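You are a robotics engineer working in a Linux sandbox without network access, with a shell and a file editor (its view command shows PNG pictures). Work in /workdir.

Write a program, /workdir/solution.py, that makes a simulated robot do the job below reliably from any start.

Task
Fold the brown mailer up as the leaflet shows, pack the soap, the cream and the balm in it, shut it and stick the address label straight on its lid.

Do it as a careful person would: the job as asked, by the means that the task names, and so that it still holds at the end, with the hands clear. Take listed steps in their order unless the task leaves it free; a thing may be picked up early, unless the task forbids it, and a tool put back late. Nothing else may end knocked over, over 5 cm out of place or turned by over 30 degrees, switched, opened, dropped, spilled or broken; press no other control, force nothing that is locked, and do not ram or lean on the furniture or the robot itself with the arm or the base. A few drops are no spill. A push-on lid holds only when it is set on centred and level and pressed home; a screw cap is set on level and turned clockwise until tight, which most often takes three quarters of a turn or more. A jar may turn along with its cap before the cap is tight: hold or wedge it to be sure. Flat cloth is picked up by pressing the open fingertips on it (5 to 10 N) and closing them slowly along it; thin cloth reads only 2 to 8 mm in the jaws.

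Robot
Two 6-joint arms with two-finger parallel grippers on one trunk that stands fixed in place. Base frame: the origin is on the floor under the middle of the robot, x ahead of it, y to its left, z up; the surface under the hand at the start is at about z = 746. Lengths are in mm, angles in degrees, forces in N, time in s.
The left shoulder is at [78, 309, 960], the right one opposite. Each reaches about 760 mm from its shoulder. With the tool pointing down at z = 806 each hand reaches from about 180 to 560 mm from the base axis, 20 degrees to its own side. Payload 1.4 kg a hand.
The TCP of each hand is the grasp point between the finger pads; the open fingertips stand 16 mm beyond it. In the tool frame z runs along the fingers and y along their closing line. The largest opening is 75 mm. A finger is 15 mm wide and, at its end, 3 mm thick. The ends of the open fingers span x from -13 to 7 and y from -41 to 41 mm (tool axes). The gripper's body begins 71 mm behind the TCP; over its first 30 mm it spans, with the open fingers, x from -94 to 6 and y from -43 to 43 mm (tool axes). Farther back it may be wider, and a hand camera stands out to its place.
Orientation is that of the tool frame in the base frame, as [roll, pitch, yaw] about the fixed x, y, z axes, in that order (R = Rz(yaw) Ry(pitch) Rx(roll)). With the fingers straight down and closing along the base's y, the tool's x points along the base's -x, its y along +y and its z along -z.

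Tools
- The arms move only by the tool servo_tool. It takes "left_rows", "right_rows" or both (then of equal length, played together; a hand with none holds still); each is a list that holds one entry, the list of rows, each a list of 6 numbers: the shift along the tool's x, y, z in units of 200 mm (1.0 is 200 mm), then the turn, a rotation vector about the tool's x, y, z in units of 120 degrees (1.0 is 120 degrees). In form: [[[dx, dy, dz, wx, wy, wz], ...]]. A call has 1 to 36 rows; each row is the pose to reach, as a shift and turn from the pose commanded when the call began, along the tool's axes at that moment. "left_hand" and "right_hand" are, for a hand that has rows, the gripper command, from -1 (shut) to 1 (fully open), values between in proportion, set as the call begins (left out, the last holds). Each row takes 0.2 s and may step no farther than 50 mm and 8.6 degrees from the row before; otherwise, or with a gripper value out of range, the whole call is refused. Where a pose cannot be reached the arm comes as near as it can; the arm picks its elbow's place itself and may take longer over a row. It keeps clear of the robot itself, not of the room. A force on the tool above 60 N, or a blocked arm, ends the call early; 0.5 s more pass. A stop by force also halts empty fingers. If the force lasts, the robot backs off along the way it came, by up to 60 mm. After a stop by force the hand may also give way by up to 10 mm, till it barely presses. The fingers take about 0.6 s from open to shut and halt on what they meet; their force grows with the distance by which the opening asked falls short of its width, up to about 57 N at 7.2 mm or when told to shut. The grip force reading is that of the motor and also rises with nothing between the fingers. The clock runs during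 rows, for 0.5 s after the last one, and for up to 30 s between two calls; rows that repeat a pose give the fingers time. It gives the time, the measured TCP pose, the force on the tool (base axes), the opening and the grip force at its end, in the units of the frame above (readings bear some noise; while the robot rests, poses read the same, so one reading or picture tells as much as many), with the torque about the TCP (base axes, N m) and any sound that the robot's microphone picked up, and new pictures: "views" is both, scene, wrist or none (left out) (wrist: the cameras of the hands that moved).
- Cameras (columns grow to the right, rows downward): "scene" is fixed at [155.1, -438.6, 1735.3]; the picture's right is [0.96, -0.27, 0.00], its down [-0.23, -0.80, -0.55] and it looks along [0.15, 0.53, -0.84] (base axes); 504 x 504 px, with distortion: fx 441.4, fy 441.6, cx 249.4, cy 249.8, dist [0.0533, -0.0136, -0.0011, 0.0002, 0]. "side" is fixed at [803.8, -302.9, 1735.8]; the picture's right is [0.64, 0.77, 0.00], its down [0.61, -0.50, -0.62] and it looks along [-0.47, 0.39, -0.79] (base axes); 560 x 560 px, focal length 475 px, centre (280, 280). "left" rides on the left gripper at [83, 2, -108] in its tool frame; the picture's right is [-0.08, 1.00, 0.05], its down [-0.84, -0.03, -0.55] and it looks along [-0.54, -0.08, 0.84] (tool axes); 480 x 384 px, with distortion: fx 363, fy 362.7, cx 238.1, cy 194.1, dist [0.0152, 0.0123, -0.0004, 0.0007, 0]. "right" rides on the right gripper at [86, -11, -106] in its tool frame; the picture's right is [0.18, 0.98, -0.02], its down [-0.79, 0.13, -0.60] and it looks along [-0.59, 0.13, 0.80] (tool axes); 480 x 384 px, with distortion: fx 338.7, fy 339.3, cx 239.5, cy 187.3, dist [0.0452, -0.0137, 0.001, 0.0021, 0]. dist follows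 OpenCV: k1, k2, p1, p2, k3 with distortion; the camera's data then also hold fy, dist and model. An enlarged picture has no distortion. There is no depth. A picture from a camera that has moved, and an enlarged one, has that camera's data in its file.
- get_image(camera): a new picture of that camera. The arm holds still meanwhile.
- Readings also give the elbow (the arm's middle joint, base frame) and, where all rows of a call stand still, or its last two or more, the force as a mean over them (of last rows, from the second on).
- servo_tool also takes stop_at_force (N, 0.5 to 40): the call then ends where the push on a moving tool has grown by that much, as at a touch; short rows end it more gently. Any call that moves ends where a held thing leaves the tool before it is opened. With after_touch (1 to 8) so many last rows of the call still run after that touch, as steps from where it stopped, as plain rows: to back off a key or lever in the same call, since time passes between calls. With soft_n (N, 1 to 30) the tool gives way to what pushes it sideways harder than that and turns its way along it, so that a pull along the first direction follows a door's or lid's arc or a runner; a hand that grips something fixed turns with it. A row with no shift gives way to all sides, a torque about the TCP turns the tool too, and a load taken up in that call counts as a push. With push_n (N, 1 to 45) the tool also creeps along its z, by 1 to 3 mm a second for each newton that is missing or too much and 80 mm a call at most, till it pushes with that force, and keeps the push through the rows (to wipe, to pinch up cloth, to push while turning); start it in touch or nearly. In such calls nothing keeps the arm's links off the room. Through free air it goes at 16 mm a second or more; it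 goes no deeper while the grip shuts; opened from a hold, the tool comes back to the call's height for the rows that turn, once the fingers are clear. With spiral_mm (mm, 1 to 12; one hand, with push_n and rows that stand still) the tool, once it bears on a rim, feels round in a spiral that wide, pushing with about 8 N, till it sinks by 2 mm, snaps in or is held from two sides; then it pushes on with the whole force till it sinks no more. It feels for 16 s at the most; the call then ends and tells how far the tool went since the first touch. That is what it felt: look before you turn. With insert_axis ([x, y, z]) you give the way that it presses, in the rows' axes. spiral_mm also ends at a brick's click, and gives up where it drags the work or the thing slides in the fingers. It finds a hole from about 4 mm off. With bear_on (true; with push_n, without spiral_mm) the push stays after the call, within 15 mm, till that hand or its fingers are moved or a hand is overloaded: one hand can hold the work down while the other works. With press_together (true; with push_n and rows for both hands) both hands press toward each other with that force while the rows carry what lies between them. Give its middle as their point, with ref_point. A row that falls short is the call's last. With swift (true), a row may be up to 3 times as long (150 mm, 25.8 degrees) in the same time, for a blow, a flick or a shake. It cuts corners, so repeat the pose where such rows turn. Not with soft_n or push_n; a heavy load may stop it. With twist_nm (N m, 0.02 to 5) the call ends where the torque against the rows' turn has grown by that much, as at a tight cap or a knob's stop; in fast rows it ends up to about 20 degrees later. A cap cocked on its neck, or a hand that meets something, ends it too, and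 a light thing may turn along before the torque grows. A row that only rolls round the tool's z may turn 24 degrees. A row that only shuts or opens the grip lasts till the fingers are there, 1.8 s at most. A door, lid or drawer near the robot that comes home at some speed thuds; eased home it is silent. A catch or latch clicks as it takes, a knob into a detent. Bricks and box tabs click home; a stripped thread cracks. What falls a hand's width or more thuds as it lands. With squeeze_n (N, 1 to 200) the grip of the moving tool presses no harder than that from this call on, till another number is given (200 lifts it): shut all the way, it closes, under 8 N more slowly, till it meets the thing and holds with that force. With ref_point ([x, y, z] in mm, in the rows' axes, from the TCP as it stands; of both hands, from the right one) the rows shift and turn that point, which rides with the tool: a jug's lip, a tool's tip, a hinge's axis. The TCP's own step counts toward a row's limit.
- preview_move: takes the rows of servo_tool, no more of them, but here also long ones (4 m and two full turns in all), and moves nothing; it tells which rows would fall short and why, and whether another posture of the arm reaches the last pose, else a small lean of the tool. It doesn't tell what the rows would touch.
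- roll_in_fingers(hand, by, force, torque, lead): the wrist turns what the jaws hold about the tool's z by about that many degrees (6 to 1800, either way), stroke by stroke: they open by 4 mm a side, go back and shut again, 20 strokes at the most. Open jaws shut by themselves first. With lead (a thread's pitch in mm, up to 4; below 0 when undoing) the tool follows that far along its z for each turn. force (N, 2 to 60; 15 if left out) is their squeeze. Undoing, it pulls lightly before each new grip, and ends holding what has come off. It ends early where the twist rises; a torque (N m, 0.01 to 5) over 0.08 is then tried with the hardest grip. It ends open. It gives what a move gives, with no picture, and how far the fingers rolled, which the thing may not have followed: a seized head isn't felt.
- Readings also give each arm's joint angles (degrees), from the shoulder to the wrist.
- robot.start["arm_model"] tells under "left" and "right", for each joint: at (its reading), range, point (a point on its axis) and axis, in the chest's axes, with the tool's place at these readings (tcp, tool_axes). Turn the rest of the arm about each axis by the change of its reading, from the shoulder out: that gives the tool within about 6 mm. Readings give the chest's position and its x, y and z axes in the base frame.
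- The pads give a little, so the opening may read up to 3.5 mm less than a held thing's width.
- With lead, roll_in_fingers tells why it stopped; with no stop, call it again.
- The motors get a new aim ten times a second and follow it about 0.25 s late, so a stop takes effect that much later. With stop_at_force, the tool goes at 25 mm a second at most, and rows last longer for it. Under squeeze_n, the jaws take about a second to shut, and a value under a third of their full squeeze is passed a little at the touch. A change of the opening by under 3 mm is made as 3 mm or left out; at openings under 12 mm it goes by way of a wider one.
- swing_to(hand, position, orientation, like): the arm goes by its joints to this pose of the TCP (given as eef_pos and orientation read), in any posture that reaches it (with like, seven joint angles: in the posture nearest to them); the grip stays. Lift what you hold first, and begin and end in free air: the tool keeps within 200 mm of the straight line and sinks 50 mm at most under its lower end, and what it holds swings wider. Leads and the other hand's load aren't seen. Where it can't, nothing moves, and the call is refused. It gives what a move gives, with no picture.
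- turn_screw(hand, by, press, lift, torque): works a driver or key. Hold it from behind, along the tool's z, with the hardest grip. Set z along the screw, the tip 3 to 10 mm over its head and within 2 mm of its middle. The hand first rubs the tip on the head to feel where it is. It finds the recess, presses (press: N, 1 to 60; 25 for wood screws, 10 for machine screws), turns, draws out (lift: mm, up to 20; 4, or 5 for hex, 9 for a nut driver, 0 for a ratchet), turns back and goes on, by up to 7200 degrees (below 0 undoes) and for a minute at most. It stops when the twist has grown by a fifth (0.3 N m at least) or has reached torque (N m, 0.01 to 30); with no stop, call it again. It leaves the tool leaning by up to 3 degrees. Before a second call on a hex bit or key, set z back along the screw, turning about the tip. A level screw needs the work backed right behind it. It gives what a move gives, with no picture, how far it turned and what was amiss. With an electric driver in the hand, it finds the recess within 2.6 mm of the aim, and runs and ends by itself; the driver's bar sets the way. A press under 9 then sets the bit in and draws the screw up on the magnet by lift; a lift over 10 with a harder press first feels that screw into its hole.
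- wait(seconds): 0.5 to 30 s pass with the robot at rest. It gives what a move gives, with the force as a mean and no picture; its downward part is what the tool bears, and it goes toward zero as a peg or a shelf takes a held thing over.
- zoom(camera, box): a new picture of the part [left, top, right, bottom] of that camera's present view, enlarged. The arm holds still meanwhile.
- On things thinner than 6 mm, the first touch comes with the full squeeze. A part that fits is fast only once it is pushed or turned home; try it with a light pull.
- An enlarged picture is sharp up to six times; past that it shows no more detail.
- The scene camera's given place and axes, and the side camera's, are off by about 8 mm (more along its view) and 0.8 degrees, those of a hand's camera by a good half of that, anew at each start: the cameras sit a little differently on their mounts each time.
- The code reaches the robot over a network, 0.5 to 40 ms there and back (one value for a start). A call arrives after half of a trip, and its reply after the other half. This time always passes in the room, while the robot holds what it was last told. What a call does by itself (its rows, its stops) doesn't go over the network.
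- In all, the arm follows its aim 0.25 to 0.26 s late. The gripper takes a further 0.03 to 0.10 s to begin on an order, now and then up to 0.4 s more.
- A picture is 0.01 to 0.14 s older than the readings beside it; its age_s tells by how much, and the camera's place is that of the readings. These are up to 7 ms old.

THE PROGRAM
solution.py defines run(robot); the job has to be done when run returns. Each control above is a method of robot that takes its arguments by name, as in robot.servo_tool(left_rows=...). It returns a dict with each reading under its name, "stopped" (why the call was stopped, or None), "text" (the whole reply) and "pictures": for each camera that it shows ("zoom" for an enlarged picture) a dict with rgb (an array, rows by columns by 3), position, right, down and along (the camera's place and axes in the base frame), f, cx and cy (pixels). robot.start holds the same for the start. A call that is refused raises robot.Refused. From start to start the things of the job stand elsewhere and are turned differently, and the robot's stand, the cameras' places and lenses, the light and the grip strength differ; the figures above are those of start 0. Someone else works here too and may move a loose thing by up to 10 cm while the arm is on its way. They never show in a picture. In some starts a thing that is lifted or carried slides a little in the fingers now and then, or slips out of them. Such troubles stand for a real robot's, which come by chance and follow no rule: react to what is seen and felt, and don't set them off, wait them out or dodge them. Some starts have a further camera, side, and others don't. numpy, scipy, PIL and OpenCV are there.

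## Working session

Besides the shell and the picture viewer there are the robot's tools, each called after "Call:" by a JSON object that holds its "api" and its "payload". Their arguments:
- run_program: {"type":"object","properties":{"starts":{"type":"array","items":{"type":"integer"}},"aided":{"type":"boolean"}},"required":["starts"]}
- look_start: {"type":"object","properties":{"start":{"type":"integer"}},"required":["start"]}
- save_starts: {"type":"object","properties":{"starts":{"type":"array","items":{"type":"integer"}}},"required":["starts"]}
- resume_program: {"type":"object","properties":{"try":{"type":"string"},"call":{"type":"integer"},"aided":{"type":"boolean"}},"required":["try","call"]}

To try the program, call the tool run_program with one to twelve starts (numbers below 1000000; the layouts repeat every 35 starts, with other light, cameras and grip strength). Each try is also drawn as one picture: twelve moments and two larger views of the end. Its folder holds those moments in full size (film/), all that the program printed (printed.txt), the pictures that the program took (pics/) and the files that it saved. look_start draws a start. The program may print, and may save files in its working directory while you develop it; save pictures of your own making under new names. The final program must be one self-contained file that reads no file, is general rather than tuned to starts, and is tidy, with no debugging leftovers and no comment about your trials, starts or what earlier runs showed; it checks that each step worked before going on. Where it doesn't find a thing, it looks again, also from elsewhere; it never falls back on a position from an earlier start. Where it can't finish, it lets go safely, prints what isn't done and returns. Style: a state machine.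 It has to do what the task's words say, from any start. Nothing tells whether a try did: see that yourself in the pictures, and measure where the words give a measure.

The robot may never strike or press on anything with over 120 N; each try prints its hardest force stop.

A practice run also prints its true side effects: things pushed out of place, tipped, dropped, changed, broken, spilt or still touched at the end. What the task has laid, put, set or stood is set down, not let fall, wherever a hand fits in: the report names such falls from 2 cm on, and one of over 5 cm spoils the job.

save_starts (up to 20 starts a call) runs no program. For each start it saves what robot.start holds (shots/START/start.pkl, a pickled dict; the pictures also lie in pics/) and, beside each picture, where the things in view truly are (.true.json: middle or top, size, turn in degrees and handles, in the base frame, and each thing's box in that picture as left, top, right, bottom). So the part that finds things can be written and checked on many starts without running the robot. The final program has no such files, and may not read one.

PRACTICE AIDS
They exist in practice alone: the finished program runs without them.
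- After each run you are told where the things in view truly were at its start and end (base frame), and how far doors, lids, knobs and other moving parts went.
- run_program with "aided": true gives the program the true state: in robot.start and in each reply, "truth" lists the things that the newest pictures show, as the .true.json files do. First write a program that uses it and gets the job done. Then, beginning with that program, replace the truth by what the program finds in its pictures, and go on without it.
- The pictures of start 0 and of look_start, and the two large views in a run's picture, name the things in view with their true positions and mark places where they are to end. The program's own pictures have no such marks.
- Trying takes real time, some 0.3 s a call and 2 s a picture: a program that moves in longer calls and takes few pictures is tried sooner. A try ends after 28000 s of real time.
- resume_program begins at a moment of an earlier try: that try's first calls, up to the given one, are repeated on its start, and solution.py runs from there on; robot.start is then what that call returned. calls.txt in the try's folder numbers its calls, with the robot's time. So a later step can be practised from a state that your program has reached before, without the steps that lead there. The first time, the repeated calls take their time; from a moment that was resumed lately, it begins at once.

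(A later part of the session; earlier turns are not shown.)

```bash
cd /workdir && cat src/i_sides.py
```

```text
from h_walls import *  # DEV


# ---------------------------------------------------------------- the double side walls

def on_flap(outer, roll, along):
    """How far out from the side crease, and how high, a point on the inner wall's outer face is."""
    return (polar(TOP_AT - WIDTH, outer) + polar(INNER_AT - TOP_AT, outer + roll / 2) + polar(along, outer + roll)
            + polar(MID, outer + roll - 90) + (0, MID))


class SideFolder(WallFolder):

    def take_front(self, hand, shapes=()):
        """Grip the front wall from above. That squares it, and the box then goes with this hand."""
        if self.holds.get(hand) == "front":
            return
        self.release(hand)
        self.make_way(hand)
        s, opening = SIGN[hand], 44
        upright = self.shape({"front": 90})

        def at(way, lean, v):
            return fork(self.rim("front", (-DEPTH - HEIGHT, s * v), 180, upright), way, THICK, 90, lean, depth=28)

        options = [(w, b, v) for w in (1, -1) for b in range(-40, 41, 10) for v in (24, 40, 56)]
        centres, radii, _ = body_spheres(self.arms[hand], [at(*o) for o in options], 0)
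        across = (radii - s * apply(inv(self.place), centres)[..., 1]).max(1)
        pose = at(*self.choose(hand, list(zip(across / 80, options)),
                               [(at, {**upright, **a}, opening) for a in shapes or [{}]], False, ["front"]))
        self.go(hand, shifted(pose, 45 * EZ), opening, [pose])
        self.rig.grip(hand, 0)
        st(self, "took", hand)  # TRACE
        self.holds[hand] = "front"
        if not 1 < self.arms[hand].opening < 5:
            raise Failure("the front wall is not in the fingers")
        self.rig.press(hand, -12 * EZ)
        slip = gap(self.place, self.arms[hand].pose)[:3] - gap(self.place, pose)[:3]
        self.angles, self.grasp = upright, shifted(inv(self.place) @ pose, slip * EY)
        self.follow(hand)

    def take_side(self, hand):
        """Grip a finished side wall from above, near its front end."""
        if self.holds.get(hand) == "side":
            return
        self.make_way(hand)
        s = SIGN[hand]
        crease = self.rim("bottom", (-12, s * WIDTH), s * 90)

        def at(lean):
            return fork(crease, s, 9.7, 0, -s * lean, MID, 42)

        pose = at(*self.choose(hand, [(abs(b - 48) / 50, (b,)) for b in range(20, 57, 4)], [(at, self.angles, 36)],
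                               skip=[n for n in PANELS if n.startswith(hand) and "wing" not in n]))
        self.go(hand, shifted(pose, 36 * EZ), 36, [pose])
        self.rig.grip(hand, 0)
        st(self, "took", hand)  # TRACE
        self.holds[hand] = "side"
        if not 6 < self.arms[hand].opening < 12:
            raise Failure("the side wall is not in the fingers")
        self.grasp = inv(self.place) @ pose
        self.rig.press(hand, -6 * EZ)

    def follow(self, hand):
        """The box stands where the hand that grips it has got to."""
        pose = self.arms[hand].pose
        turn = placed(0, 0, heading_of(pose @ inv(self.grasp)))
        self.place = shifted(turn, (pose[:3, 3] - apply(turn, self.grasp[:3, 3])) * vec(1, 1, 0))

    def carry(self, hand, place):
        """Slide the held box to another place."""
        self.make_way(hand)
        self.shove(hand, [place @ self.grasp] * 2, [np.zeros(3), -8 * EZ], 50)
        self.follow(hand)

    def heel(self, hand, rise):
        """Roll the held box so that its flap on the far side from this hand leaves the table."""
        foot = EAR_END if self.angles[hand + " back ear"] < 45 else WIDTH
        pose = self.place @ hinge(SIGN[hand] * foot * EY, -SIGN[hand] * EX, math.degrees(rise / (foot + INNER_END))) @ self.grasp
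        self.shove(hand, [pose, pose], [np.zeros(3), -12 * EZ * (rise == 0)], 40)
        if rise == 0:
            self.follow(hand)

    def raise_flap(self, hand):
        """Carry the side flap up by its edge until the outer wall stands and the inner wall leans in."""
        s, opening = SIGN[hand], 30
        crease = self.rim("bottom", (-2, s * WIDTH), s * 90)
        length = INNER_END - INNER_AT

        def at(lean, outer, roll):
            tilt = np.interp(outer, (10, 90), (40, 25))
            tip = on_flap(outer, roll, length) - polar(15, max(outer + roll, 90 - tilt))
            return fork(crease, s, opening, tilt, -s * lean * min(1, outer / 60), tip[0], max(tip[1], 4))

        steps = ((10, 8), (25, 12), (45, 16), (65, 22), (82, 32), (92, 50), (94, 75))
        lean, = self.choose(hand, [(b / 200, (b,)) for b in range(0, 41, 5)],
                            [(lambda b, k=k: at(b, *k), self.angles, opening) for k in steps[2::2]])
        self.go(hand, fork(crease, s, 50, 40, 0, 180, 75), 50)
        edge = on_flap(self.angles[hand + " outer"], self.angles[hand + " top"] + self.angles[hand + " inner"], length)
        self.heel(other(hand), max(72 - edge[1], 1))
        st(self, "heeled", other(hand))  # TRACE
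        self.rig.line(hand, [fork(crease, s, 50, 40, 0, *tip) for tip in ((150, 56), (108, 38))], 50)
        self.heel(other(hand), 0)
        crease = self.rim("bottom", (-2, s * WIDTH), s * 90)
        st(self, "under", hand)  # TRACE
        self.shove(hand, [at(lean, *k) for k in steps[1:]], [crease[:3, :3] @ vec(0, *polar(1, sum(k) + 90)) for k in steps[1:]],
                   60, opening)
        st(self, "flap up", hand)  # TRACE
        self.rig.call("wait", seconds=5)
        self.rig.line(hand, [at(lean, *k) for k in ((85, 55), (65, 40), (45, 28), (32, 22))], 80)
        st(self, "flap eased", hand)  # TRACE
        self.angles.update({hand + " outer": 36, hand + " top": 33, hand + " inner": 3})

    def roll_flap(self, hand):
        """One finger rolls the inner wall over the ears, the other backs the outer wall; then they pinch."""
        s, wide = SIGN[hand], 62
        crease = self.rim("bottom", (28, s * WIDTH), s * 90)
        outer, roll = self.angles[hand + " outer"], self.angles[hand + " top"] + self.angles[hand + " inner"]

        def forward(pose, way):
            return shifted(pose, -way * self.place[:3, 0])

        def over(lean, outer, roll, tilt, off=0.0):
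            tip = on_flap(outer, roll, 38) + polar(off + 1, outer + roll - 90) + polar(wide, -tilt)
            less = np.interp(outer + roll, (80, 200), (lean - 22, 0))
            return forward(fork(crease, s, wide, tilt, s * (less - lean), *tip), 1.2 * less)

        def astride(lean, opening, height, tilt):
            return fork(crease, s, opening, tilt, -s * lean, MID, height)

        steep = np.clip(112 - outer - roll, 20, 50)
        steps = [(outer, roll, steep, 10), ((outer + 85) / 2, roll + 8, steep)]
        steps += [k for k in ((86, 55, 22), (92, 80, 20)) if k[1] > roll + 8] + [(92, 108, 15)]
        # Under a lid that leans in, the hand works nearer the front, or it would catch on the wing.
        lean, way = self.choose(hand, [(b / 50 + w / 20, (b, w)) for b in (44, 48) for w in range(0, 19, 3)],
                                [(lambda b, w, k=k: forward(over(b, *k), w), self.angles, wide) for k in steps]
                                + [(lambda b, w: forward(astride(b, 12, 25, 0), w), self.angles, 30)],
                                skip=[n for n in PANELS if n.startswith(hand) and "wing" not in n])
        crease = forward(crease, way)
        if roll < 90:
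            self.go(hand, over(lean, *steps[0]), wide)
            self.shove(hand, [over(lean, *k) for k in steps[1:]],
                       [crease[:3, :3] @ vec(0, *polar(1 + k[1] / 40, k[0] + k[1] + 90)) for k in steps[1:]], 45)
        else:
            # A flap that has been rolled before is lifted by its outer wall, or its edge would come down on the ears.
            first, *arc = [fork(crease, s, 75, 96 - a, -s * lean * a / 90, *(polar(56, a) + (MID, 0)))
                           for a in np.linspace(outer - 14, 90, 5)]
            self.go(hand, backed(first, 25), 75, [first, *arc], 40)
            self.rig.line(hand, [astride(lean, 60, 56, 8)] * 2, grip=60)
        st(self, "over", hand)  # TRACE
        self.holds[hand] = "side"
        for opening, height, tilt in ((52, 38, 6), (36, 30, 2), (20, 24, 0)):
            self.shove(hand, [astride(lean, opening, height, tilt)] * 2, [-1.5 * EZ] * 2, 50, opening)
        self.angles.update({f"{hand} {part}": 90.0 for part in ("outer", "top", "inner", "front ear", "back ear")})
        arm, palm = self.arms[hand], 66 - 79 * math.cos(math.radians(lean)) + 6.5 * math.sin(math.radians(lean))
        for attempt in range(9):
            self.rig.play({hand: [astride(lean, 9, palm + 8, 0)] * 5}, {hand: 0}, squeeze_n=200)
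            st(self, "shut", hand)  # TRACE
            if arm.opening < 6:
                raise Failure(f"the {hand} wall is not in the fingers")
            if arm.opening > 9.4:
                # The tabs scrape on the bottom: rolling the shut hand outward lifts the inner wall.
                self.rig.line(hand, [astride(lean, 14, palm + 12, 9)] * 3)
                st(self, "sheared", hand)  # TRACE
                if arm.opening < 11.5 + 0.3 * attempt:
                    self.rig.line(hand, [astride(lean, 9, palm + 8, 0)] * 3)
                    st(self, "shut", hand)  # TRACE
            if arm.opening < 9.8 + 0.3 * attempt and self.rig.heard.count("click") < 2:
                # The tabs stand on the bottom: with a slack grip the palm presses them into their slots.
                # The wall's top widens as they sink, so further presses rock the hand inward to give it room.
                tilts = (0, 0, -2, -4, -5, -5, -5, -2, 0) if attempt % 3 else (0, 0, 0, 0)
                self.rig.grip(hand, 0, squeeze_n=9)
                self.shove(hand, [astride(lean, 9 - t / 2, palm, t) for t in tilts] + [astride(lean, 9, palm + 9, 0)] * 3,
                           [-min(12 + 2 * attempt, 24) * EZ] * len(tilts) + [np.zeros(3)] * 3, 30)
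                st(self, "press", hand)  # TRACE
            if self.rig.heard.count("click") > 1:
                break
            self.rig.grip(hand, 26, squeeze_n=200)
        if "click" not in self.rig.heard:
            self.angles.update({f"{hand} outer": 80, f"{hand} top": 75, f"{hand} inner": 55})
            raise Failure(f"the tabs of the {hand} wall did not click home")
        self.rig.play({hand: [astride(lean, 9, palm + 4, 0)] * 3}, {hand: 0}, {hand: [-6 * EZ]}, squeeze_n=200)
        self.rig.heard = ""
        self.walls.append(hand)
        self.angles.update(front=89.5, back=89.5)
        self.follow(other(hand))
        self.grasp = inv(self.place) @ arm.pose
```

```bash
cd /workdir
cat exp/reroll.py; echo ------; cat exp/reroll2.py; echo -----; cat src/z_dev.py | head -120; cat tools/build.py
```

```text
def main(robot):
    DEV['patience']=2; job=revive(Job,robot); DEV['until']=('swap',); s=robot.start
    for h,a in job.arms.items(): a.read(s); a.restart()
    for h in HANDS: job.rig.settle(h,s)
    job.holds={}; job.shaken=True; job.place=job.seen_place=placed(428,33,2)
    job.angles.update({'left outer':80,'left top':75,'left inner':55,'back':84})
    job.run()
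------
class Halt(Exception): pass
def start_roll(robot):
    global st
    job=revive(Job,robot); s=robot.start
    for h,a in job.arms.items(): a.read(s); a.restart()
    for h in HANDS: job.rig.settle(h,s)
    job.holds={}; job.place=job.seen_place=placed(432.3,41.5,0.3)
    job.angles.update({'left outer':50,'left top':45,'left inner':65,'back':84.5,'left front ear':90,'left back ear':89,'left wing':2}); job.seen_angles=dict(job.angles)
    old=st
    def st(job,tag,h,spot=TIP):
        old(job,tag,h,spot)
        if tag=='shut': raise Halt()
    try: job.state_roll('left')
    except Halt: pass
    st=old
    return job
def S(job,tag):
    a=job.arms['left']; m=inv(job.place); T=true_angles()
    note(tag,apply(m@a.pose,TIP),'F',a.force,'w',a.opening,' '.join('%s=%.1f'%(k.replace('left ',''),T[k]) for k in ('left outer','left top','left inner','back','front','left back ear','left front ear') if k in T),job.rig.heard)
def main(robot):
    job=start_roll(robot); h='left'; arm=job.arms[h]; rig=job.rig; g=arm.goal; low=shifted(g,-8*EZ)
    S(job,'shut')
    for w,sq in ((0,9),(0,3),(14,200),(11,200),(0,9)):
        rig.line(h,[g]*3,grip=w,squeeze_n=sq); S(job,'grip %s/%s'%(w,sq))
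        for f in (6,14,24,36):
            job.shove(h,[low]*3,[-f*EZ]*3,30); S(job,'  press %d'%f)
            if rig.heard.count('click')>1: return
        if sq==9: shots(job,apply(job.place,(0,95,50)),70)
-----

# ---------------------------------------------------------------- development only
import pickle, base64, zlib, time, traceback
np.set_printoptions(precision=1, suppress=True, linewidth=250)
DEV = dict(calls=0, log=[], notes=[], truth=None, clock=0)
def note(*a):
    if not ''.join(map(str, a)).strip(): return
    DEV['notes'].append('[%d %.0fs] ' % (DEV['calls'], DEV['clock']) + ' '.join('%.2f' % x if isinstance(x, float) else str(x) for x in a))
def trace(rig, tool, args, reply):
    DEV['calls'] += 1
    DEV['clock'] = reply.get('clock', DEV['clock'])
    if 'truth' in reply: DEV['truth'] = reply['truth']
    odd = {k: v for k, v in reply.items() if v and not any(w in k for w in ('text', 'clock', 'stops so', 'stopped in', '_eef', '_orient', 'force', '_torque', '_grip', 'joint', 'elbow', 'chest', 'truth', 'pictures'))}
    if odd and tool not in ('zoom',): note('!!', odd)
    job = DEV.get('job')
    if reply.get('pictures') and 'MOCK' not in globals():
        reply = dict(reply); reply['pictures'] = {c: dict(p) for c, p in reply['pictures'].items()}
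        with open('rgb.bin', 'ab') as f:
            for p in reply['pictures'].values():
                a = np.asarray(p['rgb'], np.uint8); p['rgb'] = (f.tell(), a.shape); f.write(a.tobytes())
    DEV['log'].append(dict(n=DEV['calls'], tool=tool, reply=reply, pose={h: a.pose for h, a in rig.arms.items()}, goal={h: a.goal for h, a in rig.arms.items()},
        aim={h: a.aim for h, a in rig.arms.items()}, eye={h: a.eye() for h, a in rig.arms.items()}, q={h: (a.q, a.slack, a.opening) for h, a in rig.arms.items()}, fixed={c: v.pose for c, v in rig.fixed.items()},
        place=getattr(job, 'place', None), angles=dict(getattr(job, 'angles', {})), wall=time.time()))
def tr(*names):
    out = []
    for t in DEV['truth'] or []:
        n = t['name'].replace('brown mailer ', '').replace(' wall', '').replace('left ', 'L').replace('right ', 'R')
        if 'now' in t and 'mailer' in t['name'] and (abs(t['now'] - DEV.setdefault('last', {}).get(n, 0)) > 1.5 or n in names):
            out.append('%s=%.0f' % (n, t['now'])); DEV['last'][n] = t['now']
        if n == 'brown mailer':
            b = 'box%s yaw%.0f tilt%s' % ([int(v) for v in t['centre']], t['yaw'] + 90, t['tilt'])
            if b != DEV.get('lastbox'): out.append(b)
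            DEV['lastbox'] = b
    return 'TRUE ' + ' '.join(sorted(out))
def lean_of(p):
    z = -p[:3, 2]; heading = math.degrees(math.atan2(z[1], z[0])); tilt = math.degrees(math.acos(np.clip(z[2], -1, 1)))
    x = rot(rot(EZ, heading) @ EY, -tilt) @ p[:3, 0]
    return '%.0f/%.0f/%.0f' % (heading, tilt, math.degrees(math.atan2(x[1], x[0])))
def true_angles():
    return {t['name'][13:].replace(' wall', '').replace('lid wing', 'wing').replace('tuck flap', 'tuck').replace('lid tuck', 'tuck'): t['now'] for t in DEV['truth'] or [] if 'now' in t and 'mailer' in t['name']}
def true_place(job):
    t = thing('brown mailer')
    if t: return job.W @ placed(*t['centre'][:2], t['yaw'] + 90, job.z0)
def anchor(job):
    t = thing('brown mailer')
    if t: job.z0 = t['centre'][2] - 1.5; job.W = job.place @ inv(placed(*t['centre'][:2], t['yaw'] + 90, job.z0))
def check(job, name, block):
    t = thing(name)
    if t and hasattr(job, 'W'):
        P = job.W @ placed(*t['centre'][:2], t['yaw'] + 90 * ('label' in name or 'board' in name), t['centre'][2])
        note('found', name, block.place[:2, 3], 'err', np.r_[(block.place - P)[:3, 3], wrap(heading_of(block.place) - heading_of(P), 180)], (np.sort(2 * block.half[:2]) - np.sort(t['size'][:2])) * ('label' not in name))
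    else: note('found', name, block.place[:3, 3], heading_of(block.place), 2 * block.half)
def st(job, tag, h, spot=TIP):
    a = job.arms[h]; m = inv(job.place)
    note(tag, h[0], 'at', apply(m @ a.pose, spot), 'err', apply(m @ a.pose, spot) - apply(m @ a.goal, spot), 'F', a.force, 'w', a.opening, tr())
def _freeze(o):
    if isinstance(o, View):
        return ('@View', {k: (v.shape if k == 'rgb' else v) for k, v in o.__dict__.items() if k not in ('layers', 'free')})
    if isinstance(o, Block): return ('@@', *o)
    if isinstance(o, Burden): return ('@#', *o)
    if isinstance(o, dict): return {k: _freeze(v) for k, v in o.items()}
    if isinstance(o, (list, tuple)): return type(o)(_freeze(v) for v in o)
    if globals().get(type(o).__name__) is type(o) and hasattr(o, '__dict__'):
        return ('@' + type(o).__name__, {k: _freeze(v) for k, v in o.__dict__.items() if k != 'robot'})
    return o
def _thaw(o):
    if isinstance(o, tuple) and len(o) == 3 and isinstance(o[0], str) and o[0] == '@#': return Burden(*o[1:])
    if isinstance(o, tuple) and len(o) == 3 and isinstance(o[0], str) and o[0] == '@@': return Block(*o[1:])
    if isinstance(o, tuple) and len(o) == 2 and isinstance(o[0], str) and o[0][0] == '@':
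        c = globals()[o[0][1:]]; x = c.__new__(c); x.__dict__.update({k: _thaw(v) for k, v in o[1].items()})
        if c is View: x.rgb = np.zeros(x.rgb, np.uint8)
        return x
    if isinstance(o, dict): return {k: _thaw(v) for k, v in o.items()}
    if isinstance(o, (list, tuple)): return type(o)(_thaw(v) for v in o)
    return o
def checkpoint(job, name):
    pickle.dump((DEV['calls'], _freeze(job.__dict__)), open('ck_%d.pkl' % DEV['calls'], 'wb'))
    note('== CHECKPOINT', name, tr()); open('notes.txt', 'w').write('\n'.join(DEV['notes']) + '\n')
def revive(cls, robot):
    if not CHECKPOINT:
        job = cls(robot)
    else:
        DEV['calls'], d = min((pickle.loads(zlib.decompress(base64.b64decode(c))) for c in CHECKPOINT.split()),
            key=lambda c: sum(np.abs(a[1]['q'] - np.array(robot.start[h + '_joint angles'])[JOINTS]).sum() for h, a in c[1]['rig'][1]['arms'].items()))
        job = cls.__new__(cls); job.__dict__.update(_thaw(d)); job.rig.robot = robot; job.arms = job.rig.arms; job.visits = Counter(job.visits)
    DEV['job'] = job
    for a in job.arms.values(): a.__dict__.setdefault('push', np.zeros(3)); a.__dict__.setdefault('load', [])
    for k, v in dict(seen_place=job.place, seen_angles=dict(job.angles), shaken=False, burdens={}, flaws=[], goods={n: b for n, b in job.obstacles.items() if n in CARTONS}, walls=[s for s in HANDS if job.angles.get(s + ' inner', 0) > 70]).items(): job.__dict__.setdefault(k, v)
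    return job
def snap(job, size=190, cams=('scene', 'side'), at=(30, 0, 40)):
    for c in cams:
        if c in job.rig.fixed: job.rig.close_up(c, apply(job.place, np.array(at) + size * np.r_[np.eye(3)[:2], -np.eye(3)[:2]]))
def run(robot):  # replaces the plain run
    t = time.time()
    import signal
    def bark(*a): raise RuntimeError('watchdog')
    signal.signal(signal.SIGVTALRM, bark); signal.setitimer(signal.ITIMER_VIRTUAL, 200 if "MOCK" in globals() else 1500, 5)
    signal.signal(signal.SIGALRM, bark); signal.setitimer(signal.ITIMER_REAL, 6000, 5)
    try:
        main(robot)
    except Exception:
        note(" | ".join(l.strip() for l in traceback.format_exc().split("\n") if l.strip(" ~^") and "File" not in l)[-420:])
    import resource; note('wall %.0f cpu %.0f mem %d' % (time.time() - t, time.process_time(), resource.getrusage(0).ru_maxrss / 1e3))
    open('notes.txt', 'w').write('\n'.join(DEV['notes']) + '\n')
    pickle.dump(DEV['log'], open('log.pkl', 'wb'))
def begin_look(job):
    DEV['first'] = DEV['calls'] + 1; DEV['guess'] = job.place; DEV['t0'] = time.process_time()
def short(n): return n.replace('left ', 'L').replace('right ', 'R').replace(' ear', 'E')
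def end_look(job, hand, panels, est):
    seen = {}; t = None; p = None
    for e in DEV['log'][-60:]:
        if e['n'] >= DEV['first'] and e['reply'].get('pictures'):
            DEV['truth'] = e['reply'].get('truth'); seen.update(true_angles()); t = thing('brown mailer') or t
    if t is not None and hasattr(job, 'W'):
        p = job.W @ placed(*t['centre'][:2], t['yaw'] + 90, job.z0)
        if t['tilt'] >= 3 and job.angles['back'] < 20: seen['bottom'] = t['tilt']; seen['front'] = seen.get('front', t['tilt']) - t['tilt']; p = p @ frame(p=(DEPTH * (1 - math.cos(math.radians(t['tilt']))), 0, 0))
    DEV['log'][-1]['look2'] = dict(prior=dict(job.angles), former=dict(job.seen_angles), seen=seen, place=p, guess=job.place, first=DEV['first'], hand=hand, panels=panels, doubts=job.doubts(), state=job.state, got=est and (est.place, est.angles))
    if est is None: return
    A = est.angles; err = gap(p, est.place)[[0, 1, 5]] if p is not None else np.zeros(3)
    note('look', gap(DEV['guess'], est.place)[[0, 1, 5]], '%d%%/%d' % (100 * est.share(), len(est.sightings)), '' if est.sound else 'UNSOUND',
"""build.py exp/NAME.py [checkpoint.pkl] -> solution.py (development build)"""
import sys,glob,base64,zlib
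parts=[open(f).read() for f in sorted(glob.glob('/workdir/src/[a-z]_*.py'))]
s='\n'.join(l for p in parts for l in p.split('\n') if not l.endswith('# DEV'))
ck=" ".join(base64.b64encode(zlib.compress(open(f,"rb").read())).decode() for f in sys.argv[2:])
s+='\nCHECKPOINT = %r\n'%ck+open(sys.argv[1]).read()
compile(s,'solution.py','exec')
open('/workdir/solution.py','w').write(s)
```

```bash
cd /workdir && diff -r src src_111 && echo "src unchanged" ; python3 tools/build.py exp/reroll.py runs/102_start255/ck_243.pkl && wc -c solution.py && ls runs | tail -5
```

```text
src unchanged
202747 solution.py
111_start273
112_start263
113_start263
114_start263
115_start263
```

Call:
{"api": "resume_program", "payload": {"try": "101_start255", "call": 295, "aided": true}}

```text
start 255: the program ran to its end; ended at 883 s after 206 calls; force stops 0; side effects: order left side is still touched; order left inner is still touched; picture: runs/116_start255/film.png
truly, at the start (base frame, mm): brown mailer middle [422.0, -1.0, 751.0], turned -112.0 degrees; soap middle [493.0, 435.0, 766.0], turned 11.0 degrees; brown mailer inside top [425.0, -3.0, 753.0], turned -112.0 degrees; cream middle [423.0, 391.0, 766.0], turned 89.0 degrees; balm middle [370.0, 365.0, 765.0], turned 113.0 degrees; address label middle [482.0, -319.0, 825.0], turned -103.0 degrees; brown mailer left front ear middle [386.0, 142.0, 751.0], turned to -0.0 degrees (shut 90.0, open 0.0); order board middle [419.0, 405.0, 753.0], turned -60.0 degrees; label feeder middle [507.0, -325.0, 787.0], turned -103.0 degrees; teal t-shirt middle [446.0, -582.0, 787.0], its own corners (two of the hem, then the upper outer ends) [[451.0, -661.0, 752.0], [435.0, -589.0, 751.0], [535.0, -526.0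, 751.0], [367.0, -641.0, 751.0]], the middle of its top edge [453.0, -497.0, 755.0], 19% lying open; brown mailer left inner wall middle [496.0, 184.0, 751.0], turned to 0.0 degrees (shut 90.0, open 0.0); brown mailer left wall top middle [483.0, 152.0, 751.0], turned to 0.0 degrees (shut 90.0, open 0.0); brown mailer right inner wall middle [348.0, -186.0, 751.0], turned to 0.0 degrees (shut 90.0, open 0.0); brown mailer left outer wall middle [470.0, 120.0, 751.0], turned to -0.0 degrees (shut 90.0, open 0.0); brown mailer front wall middle [340.0, 31.0, 751.0], turned to 0.0 degrees (shut 90.0, open 0.0); brown mailer right wall top middle [360.0, -154.0, 751.0], turned to 0.0 degrees (shut 90.0, open 0.0)
truly, at the end (base frame, mm): brown mailer middle [429.0, 42.0, 752.0], turned -87.0 degrees; soap middle [493.0, 435.0, 766.0], turned 11.0 degrees; brown mailer inside top [433.0, 42.0, 753.0], turned -87.0 degrees; cream middle [423.0, 391.0, 766.0], turned 89.0 degrees; balm middle [370.0, 365.0, 765.0], turned 113.0 degrees; address label middle [482.0, -319.0, 825.0], turned -103.0 degrees; brown mailer left back ear middle [457.0, 139.0, 783.0], turned to 89.5 degrees (shut 90.0, open 0.0); brown mailer left outer wall middle [424.0, 141.0, 783.0], turned to 89.7 degrees (shut 90.0, open 0.0); brown mailer left inner wall middle [424.0, 134.0, 785.0], turned to 99.1 degrees (shut 90.0, open 0.0); brown mailer left wall top middle [424.0, 137.0, 815.0], turned to 81.4 degrees (shut 90.0, open 0.0); brown mailer left front ear middle [393.0, 136.0, 782.0], turned to 89.5 degrees (shut 90.0, open 0.0); brown mailer left lid wing middle [484.0, 155.0, 870.0], turned to 1.9 degrees (shut 90.0, open 0.0); brown mailer back wall middle [486.0, 45.0, 783.0], turned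 to 87.8 degrees (shut 90.0, open 0.0); brown mailer front wall middle [372.0, 40.0, 783.0], turned to 90.1 degrees (shut 90.0, open 0.0); brown mailer lid middle [490.0, 45.0, 869.0], turned to 0.2 degrees (shut 90.0, open 0.0); brown mailer tuck flap middle [492.0, 45.0, 952.0], turned to 0.0 degrees (shut 90.0, open 0.0)
truly, parts that move: brown mailer left front ear turns from 90 (shut) to 0 (open) degrees: -0 at the start, -37.4 to 165.2 on the way, 89.5 at the end; brown mailer left inner wall turns from 90 (shut) to 0 (open) degrees: 0 at the start, 0 to 119.9 on the way, 99.1 at the end; brown mailer left wall top turns from 90 (shut) to 0 (open) degrees: 0 at the start, 0 to 81.5 on the way, 81.4 at the end; brown mailer right inner wall turns from 90 (shut) to 0 (open) degrees: 0 at the start, 0 to 0.8 on the way, 0.8 at the end; brown mailer left outer wall turns from 90 (shut) to 0 (open) degrees: -0 at the start, -0 to 90.6 on the way, 89.7 at the end; brown mailer front wall turns from 90 (shut) to 0 (open) degrees: 0 at the start, -0.2 to 150.6 on the way, 90.1 at the end; brown mailer right wall top turns from 90 (shut) to 0 (open) degrees: 0 at the start, 0 to 1.1 on the way, 0.9 at the end; brown mailer right outer wall turns from 90 (shut) to 0 (open) degrees: -0 at the start, -0.1 to 5.1 on the way, 0.3 at the end
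roll left: the tabs of the left wall did not click home
roll left: the tabs of the left wall did not click home
```

```bash
cd /workdir && cp final_111.py solution.py; cut -c1-230 runs/116_start255/notes.txt | head -90
```

```text
[245 522s] == CHECKPOINT roll left TRUE Lback ear=89 Lfront ear=90 Linner=71 Llid wing=2 Louter=51 Ltop=38 back=84 box[434, 39, 751] yaw1 tilt0 front=90
[249 524s] look [ 4.3  8.4 -1.7] 87%/3  back 85(99) Louter 50(67) Ltop 48(38) Linner 64(32) LfrontE 90(8) LbackE 87(16) Lwing 2(52)   7s
[250 533s] choose right (1, -40, 56) [0.]
[252 539s] took r at [-57.5 -37.9  41.1] err [-1.   0.1 -2. ] F [-0.8 -0.8  0.7] w 2.50 TRUE Rback ear=-23 Rfront ear=-18 box[434, 39, 752] yaw1 tilt0
[257 543s] look [ 1.6 -0.7 -0.1] 88%/3     3s
[257 543s] plan left ['83/55/180', '83/55/180'] [0.  0.5]
[259 551s] lid l at [ 68.1  69.4 119.9] err [-1.7 -0.6  0.1] F [3.  0.5 0. ] w 0.00 TRUE back=90
[261 553s] lid l at [ 84.9  68.7 118.1] err [-0.8 -1.3  0.1] F [-9.9 -1.8  0.3] w 0.00 TRUE box[434, 39, 751] yaw1 tilt0
[265 556s] look [-0.1 -0.2  0.1] 86%/3     3s
[265 556s] choose left (48, 0) [0.  0.3 0.2 0.3]
[267 566s] over l at [28.3 74.4 61.3] err [0.4 4.3 0.9] F [-0.2  1.4 -1.8] w 59.80 TRUE Louter=84 back=88 box[434, 39, 752] yaw1 tilt0
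[271 571s] shut l at [28.9 95.5 24. ] err [ 0.9  0.2 -2.1] F [ 2.1 -1.8  0.2] w 8.30 TRUE Linner=119 Louter=90 Ltop=60
[273 574s] press l at [26.5 96.4 24.3] err [-1.4  1.1 -2.9] F [ 2.6 -1.3 -5.7] w 9.00 TRUE box[432, 40, 752] yaw1 tilt0
[275 577s] shut l at [26.1 96.3 23.3] err [-1.9  1.  -2.9] F [-0.8 -0.1  0.7] w 8.30 TRUE box[432, 40, 751] yaw1 tilt0
[277 581s] press l at [26.9 96.9 23.4] err [-1.1  1.6 -3.7] F [-1.  -0.4 -0.7] w 9.40 TRUE Linner=111 Ltop=69
[279 584s] shut l at [27.  96.5 26.1] err [-0.9  1.2 -0.1] F [-2.6  0.9  2.4] w 8.30 TRUE Linner=119 Ltop=60
[281 589s] press l at [28.1 97.  24.8] err [ 0.2  1.7 -2.3] F [-0.9 -0.9  2.1] w 9.00 TRUE box[433, 40, 751] yaw1 tilt0
[283 592s] shut l at [28.1 96.8 25.5] err [ 0.1  1.5 -0.7] F [-3.3 -0.2  3.5] w 8.30 TRUE 
[285 595s] press l at [28.7 97.4 25.6] err [ 0.8  2.1 -1.6] F [-2.8 -0.3  0.6] w 9.00 TRUE 
[287 598s] shut l at [29.9 96.6 26.1] err [ 2.   1.3 -0.1] F [-1.8  0.4  4.4] w 8.30 TRUE 
[289 602s] press l at [30.3 96.1 25.5] err [ 2.3  0.8 -1.7] F [-0.8  0.1 -0.5] w 9.00 TRUE box[433, 40, 752] yaw1 tilt0
[291 605s] shut l at [28.8 96.8 26.1] err [ 0.9  1.5 -0.1] F [-0.8 -0.4  0.5] w 8.30 TRUE box[432, 40, 752] yaw2 tilt0
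[293 610s] press l at [29.1 96.1 25.3] err [ 1.2  0.8 -1.9] F [0.2 0.4 0.3] w 9.00 TRUE 
[295 613s] shut l at [28.5 96.9 26.6] err [0.6 1.6 0.4] F [-2.7 -0.   3.7] w 8.30 TRUE box[432, 40, 751] yaw2 tilt0
[297 616s] press l at [29.5 98.7 26.7] err [ 1.6  3.4 -0.5] F [-3.1 -0.6  1.2] w 9.00 TRUE 
[299 619s] shut l at [29.6 98.1 26.8] err [1.7 2.8 0.6] F [-2.7  0.7  2.6] w 8.30 TRUE 
[301 623s] press l at [30.2 97.3 25.4] err [ 2.3  2.  -1.8] F [-0.4  0.1 -0.6] w 9.00 TRUE 
[303 626s] shut l at [29.6 97.5 24.5] err [ 1.7  2.2 -1.7] F [-1.5  0.5  0.6] w 8.30 TRUE 
[305 631s] press l at [29.6 96.9 24.1] err [ 1.6  1.6 -3.1] F [ 0.9 -1.   1.2] w 9.00 TRUE Linner=114 Ltop=66
[306 632s] FAILURE the tabs of the left wall did not click home ['state_roll', 'roll_flap']
[319 648s] == CHECKPOINT roll left TRUE Linner=72 Louter=52 Ltop=39
[323 651s] look [-1.6  1.9  1. ] 86%/3 UNSOUND Louter 52(99) Ltop 31(56) Linner 81(31) Rtop -0(42) Rinner 5(44)   14s
[324 668s] choose right (1, -40, 56) [0.]
[326 674s] took r at [-57.  -36.2  43.3] err [-0.5  1.8  0.2] F [-0.9 -0.7  1.3] w 2.50 TRUE back=86
[331 678s] look [ 1.1 -0.3  0.1] 89%/3     2s
[331 678s] choose left (44, 0) [0.  0.2 0.1 0.2]
[333 686s] over l at [28.8 73.9 60.2] err [ 1.   3.9 -0.2] F [ 1.6 -0.3 -0.3] w 59.80 TRUE Louter=85 box[432, 41, 752] yaw2 tilt0
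[337 692s] shut l at [28.6 95.2 21.3] err [ 0.6 -0.1 -0.6] F [-0.7 -1.1  2.8] w 8.30 TRUE Linner=119 Louter=90 Ltop=60 box[432, 41, 751] yaw2 tilt0
[339 695s] press l at [29.  94.9 22.2] err [ 1.1 -0.4 -0.7] F [ 0.2 -0.6 -2.1] w 9.00 TRUE 
[341 698s] shut l at [29.5 95.3 24. ] err [ 1.5 -0.   2.1] F [-1.6 -0.1  1.9] w 8.30 TRUE 
[343 702s] press l at [30.4 95.7 21.1] err [ 2.5  0.4 -1.8] F [ 0.7  0.3 -1.3] w 9.00 TRUE 
[345 705s] shut l at [30.  95.6 20.3] err [ 2.1  0.3 -1.6] F [-0.2 -1.7  1.2] w 8.30 TRUE 
[347 710s] press l at [29.7 94.7 20.5] err [ 1.8 -0.6 -2.4] F [ 1.5  0.  -2. ] w 9.00 TRUE Linner=117 Ltop=63 box[432, 41, 752] yaw2 tilt0
[349 712s] shut l at [29.3 95.  20.1] err [ 1.4 -0.3 -1.9] F [-0.6 -0.9  1.4] w 8.30 TRUE box[432, 41, 751] yaw2 tilt0
[351 716s] press l at [29.  95.4 20.9] err [ 1.   0.1 -2. ] F [ 1.4 -0.1 -2.3] w 9.00 TRUE box[431, 41, 752] yaw2 tilt0
[353 719s] shut l at [28.3 95.6 20. ] err [ 0.3  0.3 -1.9] F [-1.1  0.3  0.6] w 8.30 TRUE Linner=119 Ltop=61 box[431, 41, 751] yaw2 tilt0
[355 723s] press l at [28.  95.1 19.4] err [ 0.1 -0.2 -3.5] F [-0.1  1.1 -1.4] w 9.40 TRUE Linner=114 Ltop=66
[357 726s] shut l at [28.9 96.1 19.1] err [ 1.   0.8 -2.9] F [-1.5 -1.3  3.8] w 8.30 TRUE Linner=117 Ltop=62
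[359 731s] press l at [29.1 96.2 19.6] err [ 1.2  0.9 -3.3] F [ 0.1 -1.2 -3.1] w 9.00 TRUE Linner=110 Ltop=70 box[431, 41, 752] yaw2 tilt0
[361 734s] shut l at [28.9 95.7 19.1] err [ 0.9  0.4 -2.8] F [-0.4 -1.   1.5] w 8.30 TRUE Linner=116 Ltop=64 box[431, 41, 751] yaw2 tilt0
[363 737s] press l at [28.7 95.8 19.8] err [ 0.7  0.5 -3.1] F [ 0.3 -0.8 -0.4] w 9.00 TRUE box[431, 41, 752] yaw2 tilt0
[365 740s] shut l at [29.4 96.4 22. ] err [1.4 1.1 0.1] F [-0.3 -1.1  1.4] w 8.30 TRUE Linner=119 Ltop=61
[367 744s] press l at [29.8 96.1 20.8] err [ 1.9  0.8 -2.1] F [ 0.5 -0.2  0.6] w 9.40 TRUE 
[369 747s] shut l at [29.5 95.5 21.3] err [ 1.6  0.2 -0.6] F [-1.8 -0.6  4.2] w 8.30 TRUE box[431, 41, 751] yaw2 tilt0
[371 752s] press l at [30.4 96.3 20.8] err [ 2.4  1.  -2.1] F [ 3.7 -3.  -2. ] w 9.00 TRUE box[431, 41, 752] yaw2 tilt0
[372 753s] FAILURE the tabs of the left wall did not click home ['state_roll', 'roll_flap']
[385 769s] == CHECKPOINT roll left TRUE Linner=72 Louter=52 Ltop=39 box[431, 41, 751] yaw2 tilt0
[389 772s] look [-0.   0.6  0.2] 86%/3  Louter 51(21) Ltop 48(34) Linner 67(32) Rtop 9(30) Rinner -5(32)   6s
[389 772s] choose right (1, -40, 56) [0.]
[391 784s] took r at [-57.3 -38.3  40.3] err [-0.8 -0.3 -2.7] F [-0.3 -0.4  0.3] w 2.50 TRUE box[431, 41, 752] yaw2 tilt0
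[396 788s] look [1.5 0.3 0. ] 87%/3     3s
[396 788s] plan left ['83/55/180', '83/55/180'] [0.  0.6]
[398 795s] lid l at [ 69.3  68.3 118.5] err [-1.  -1.7 -1. ] F [-0.4  0.2 -1.1] w 0.00 TRUE back=89
[400 797s] lid l at [ 83.9  68.5 115.8] err [-1.  -1.5 -2.1] F [-9.8 -1.3  0.7] w 0.00 TRUE 
[404 800s] look [ 0.2  0.1 -0. ] 88%/3     3s
[404 800s] choose left (48, 0) [0.  0.3 0.2 0.3]
[406 810s] over l at [29.3 74.2 58.2] err [ 1.3  4.1 -2. ] F [ 0.7 -0.2 -1.5] w 60.10 TRUE Louter=84 back=88
[410 815s] shut l at [29.  95.3 24. ] err [ 1.  0. -2.] F [ 0.6 -1.  -1.9] w 8.30 TRUE Linner=119 Louter=90 Ltop=60 box[431, 41, 751] yaw2 tilt0
[412 818s] press l at [29.3 95.8 23.7] err [ 1.3  0.5 -3.3] F [-4.1  0.2  0.7] w 9.00 TRUE 
[414 821s] shut l at [29.9 95.4 23.6] err [ 1.9  0.1 -2.4] F [-1.3 -1.   2.2] w 8.30 TRUE 
[416 825s] press l at [28.9 95.8 24.2] err [ 0.9  0.5 -2.7] F [ 3.4 -2.  -6.6] w 9.00 TRUE Linner=110 Ltop=70 box[430, 42, 752] yaw2 tilt0
[418 828s] shut l at [27.9 95.5 26.3] err [-0.1  0.2  0.4] F [-0.7 -1.   1.7] w 8.30 TRUE Linner=118 Ltop=62
[420 833s] press l at [28.2 95.4 25. ] err [ 0.2  0.1 -2. ] F [ 0.9 -0.9  0.1] w 9.00 TRUE 
[422 836s] shut l at [28.2 95.6 24.5] err [ 0.2  0.3 -1.5] F [ 0.3 -1.1  0.7] w 8.30 TRUE 
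[424 839s] press l at [28.9 96.  24.9] err [ 1.   0.7 -2.1] F [ 1.3 -0.9 -1.9] w 9.00 TRUE box[430, 42, 751] yaw2 tilt0
[426 842s] shut l at [28.2 96.6 23.5] err [ 0.2  1.3 -2.5] F [-1.4 -1.3  1.6] w 8.30 TRUE 
[428 846s] press l at [28.1 96.2 24.1] err [ 0.1  0.9 -2.9] F [ 0.4  0.7 -2.3] w 9.40 TRUE Linner=110 Ltop=70 box[430, 42, 752] yaw2 tilt0
[430 849s] shut l at [28.1 96.  23.2] err [ 0.1  0.7 -2.8] F [-2.5 -0.2  3. ] w 8.30 TRUE Linner=116 Ltop=63 box[430, 42, 751] yaw2 tilt0
[432 854s] press l at [26.4 96.5 25.6] err [-1.6  1.2 -1.4] F [ 0.2 -1.2 -0.8] w 9.40 TRUE Linner=108 Ltop=72 box[429, 42, 753] yaw3 tilt1 front=91
[434 857s] shut l at [26.9 96.7 25. ] err [-1.1  1.4 -0.9] F [ 0.2 -0.6  0.8] w 8.30 TRUE Ltop=71 box[429, 42, 752] yaw3 tilt1
[436 860s] press l at [27.4 96.1 23.4] err [-0.6  0.8 -3.6] F [-2.6  0.1  1.1] w 9.40 TRUE box[429, 42, 751] yaw3 tilt0
[438 863s] shut l at [28.2 96.4 22.9] err [ 0.2  1.1 -3.1] F [-3.8  0.6  4.3] w 8.30 TRUE Linner=116 Ltop=64
[440 868s] press l at [27.5 95.2 23.6] err [-0.5 -0.1 -3.3] F [ 0.2 -0.6 -0.2] w 9.40 TRUE Linner=106 Ltop=74 box[429, 42, 752] yaw3 tilt0
[442 870s] shut l at [27.  96.7 21.8] err [-1.   1.4 -4.1] F [0.1 0.1 0.2] w 8.60 TRUE 
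[444 875s] !! {'heard': 'click, click'}
[444 875s] press l at [27.7 97.1 22.2] err [-0.3  1.8 -4.8] F [-1.6  1.4  0.1] w 9.40 TRUE Linner=99 Ltop=82
[449 883s] == CHECKPOINT swap TRUE 
[449 883s] wall 1064 cpu 46 mem 456
```

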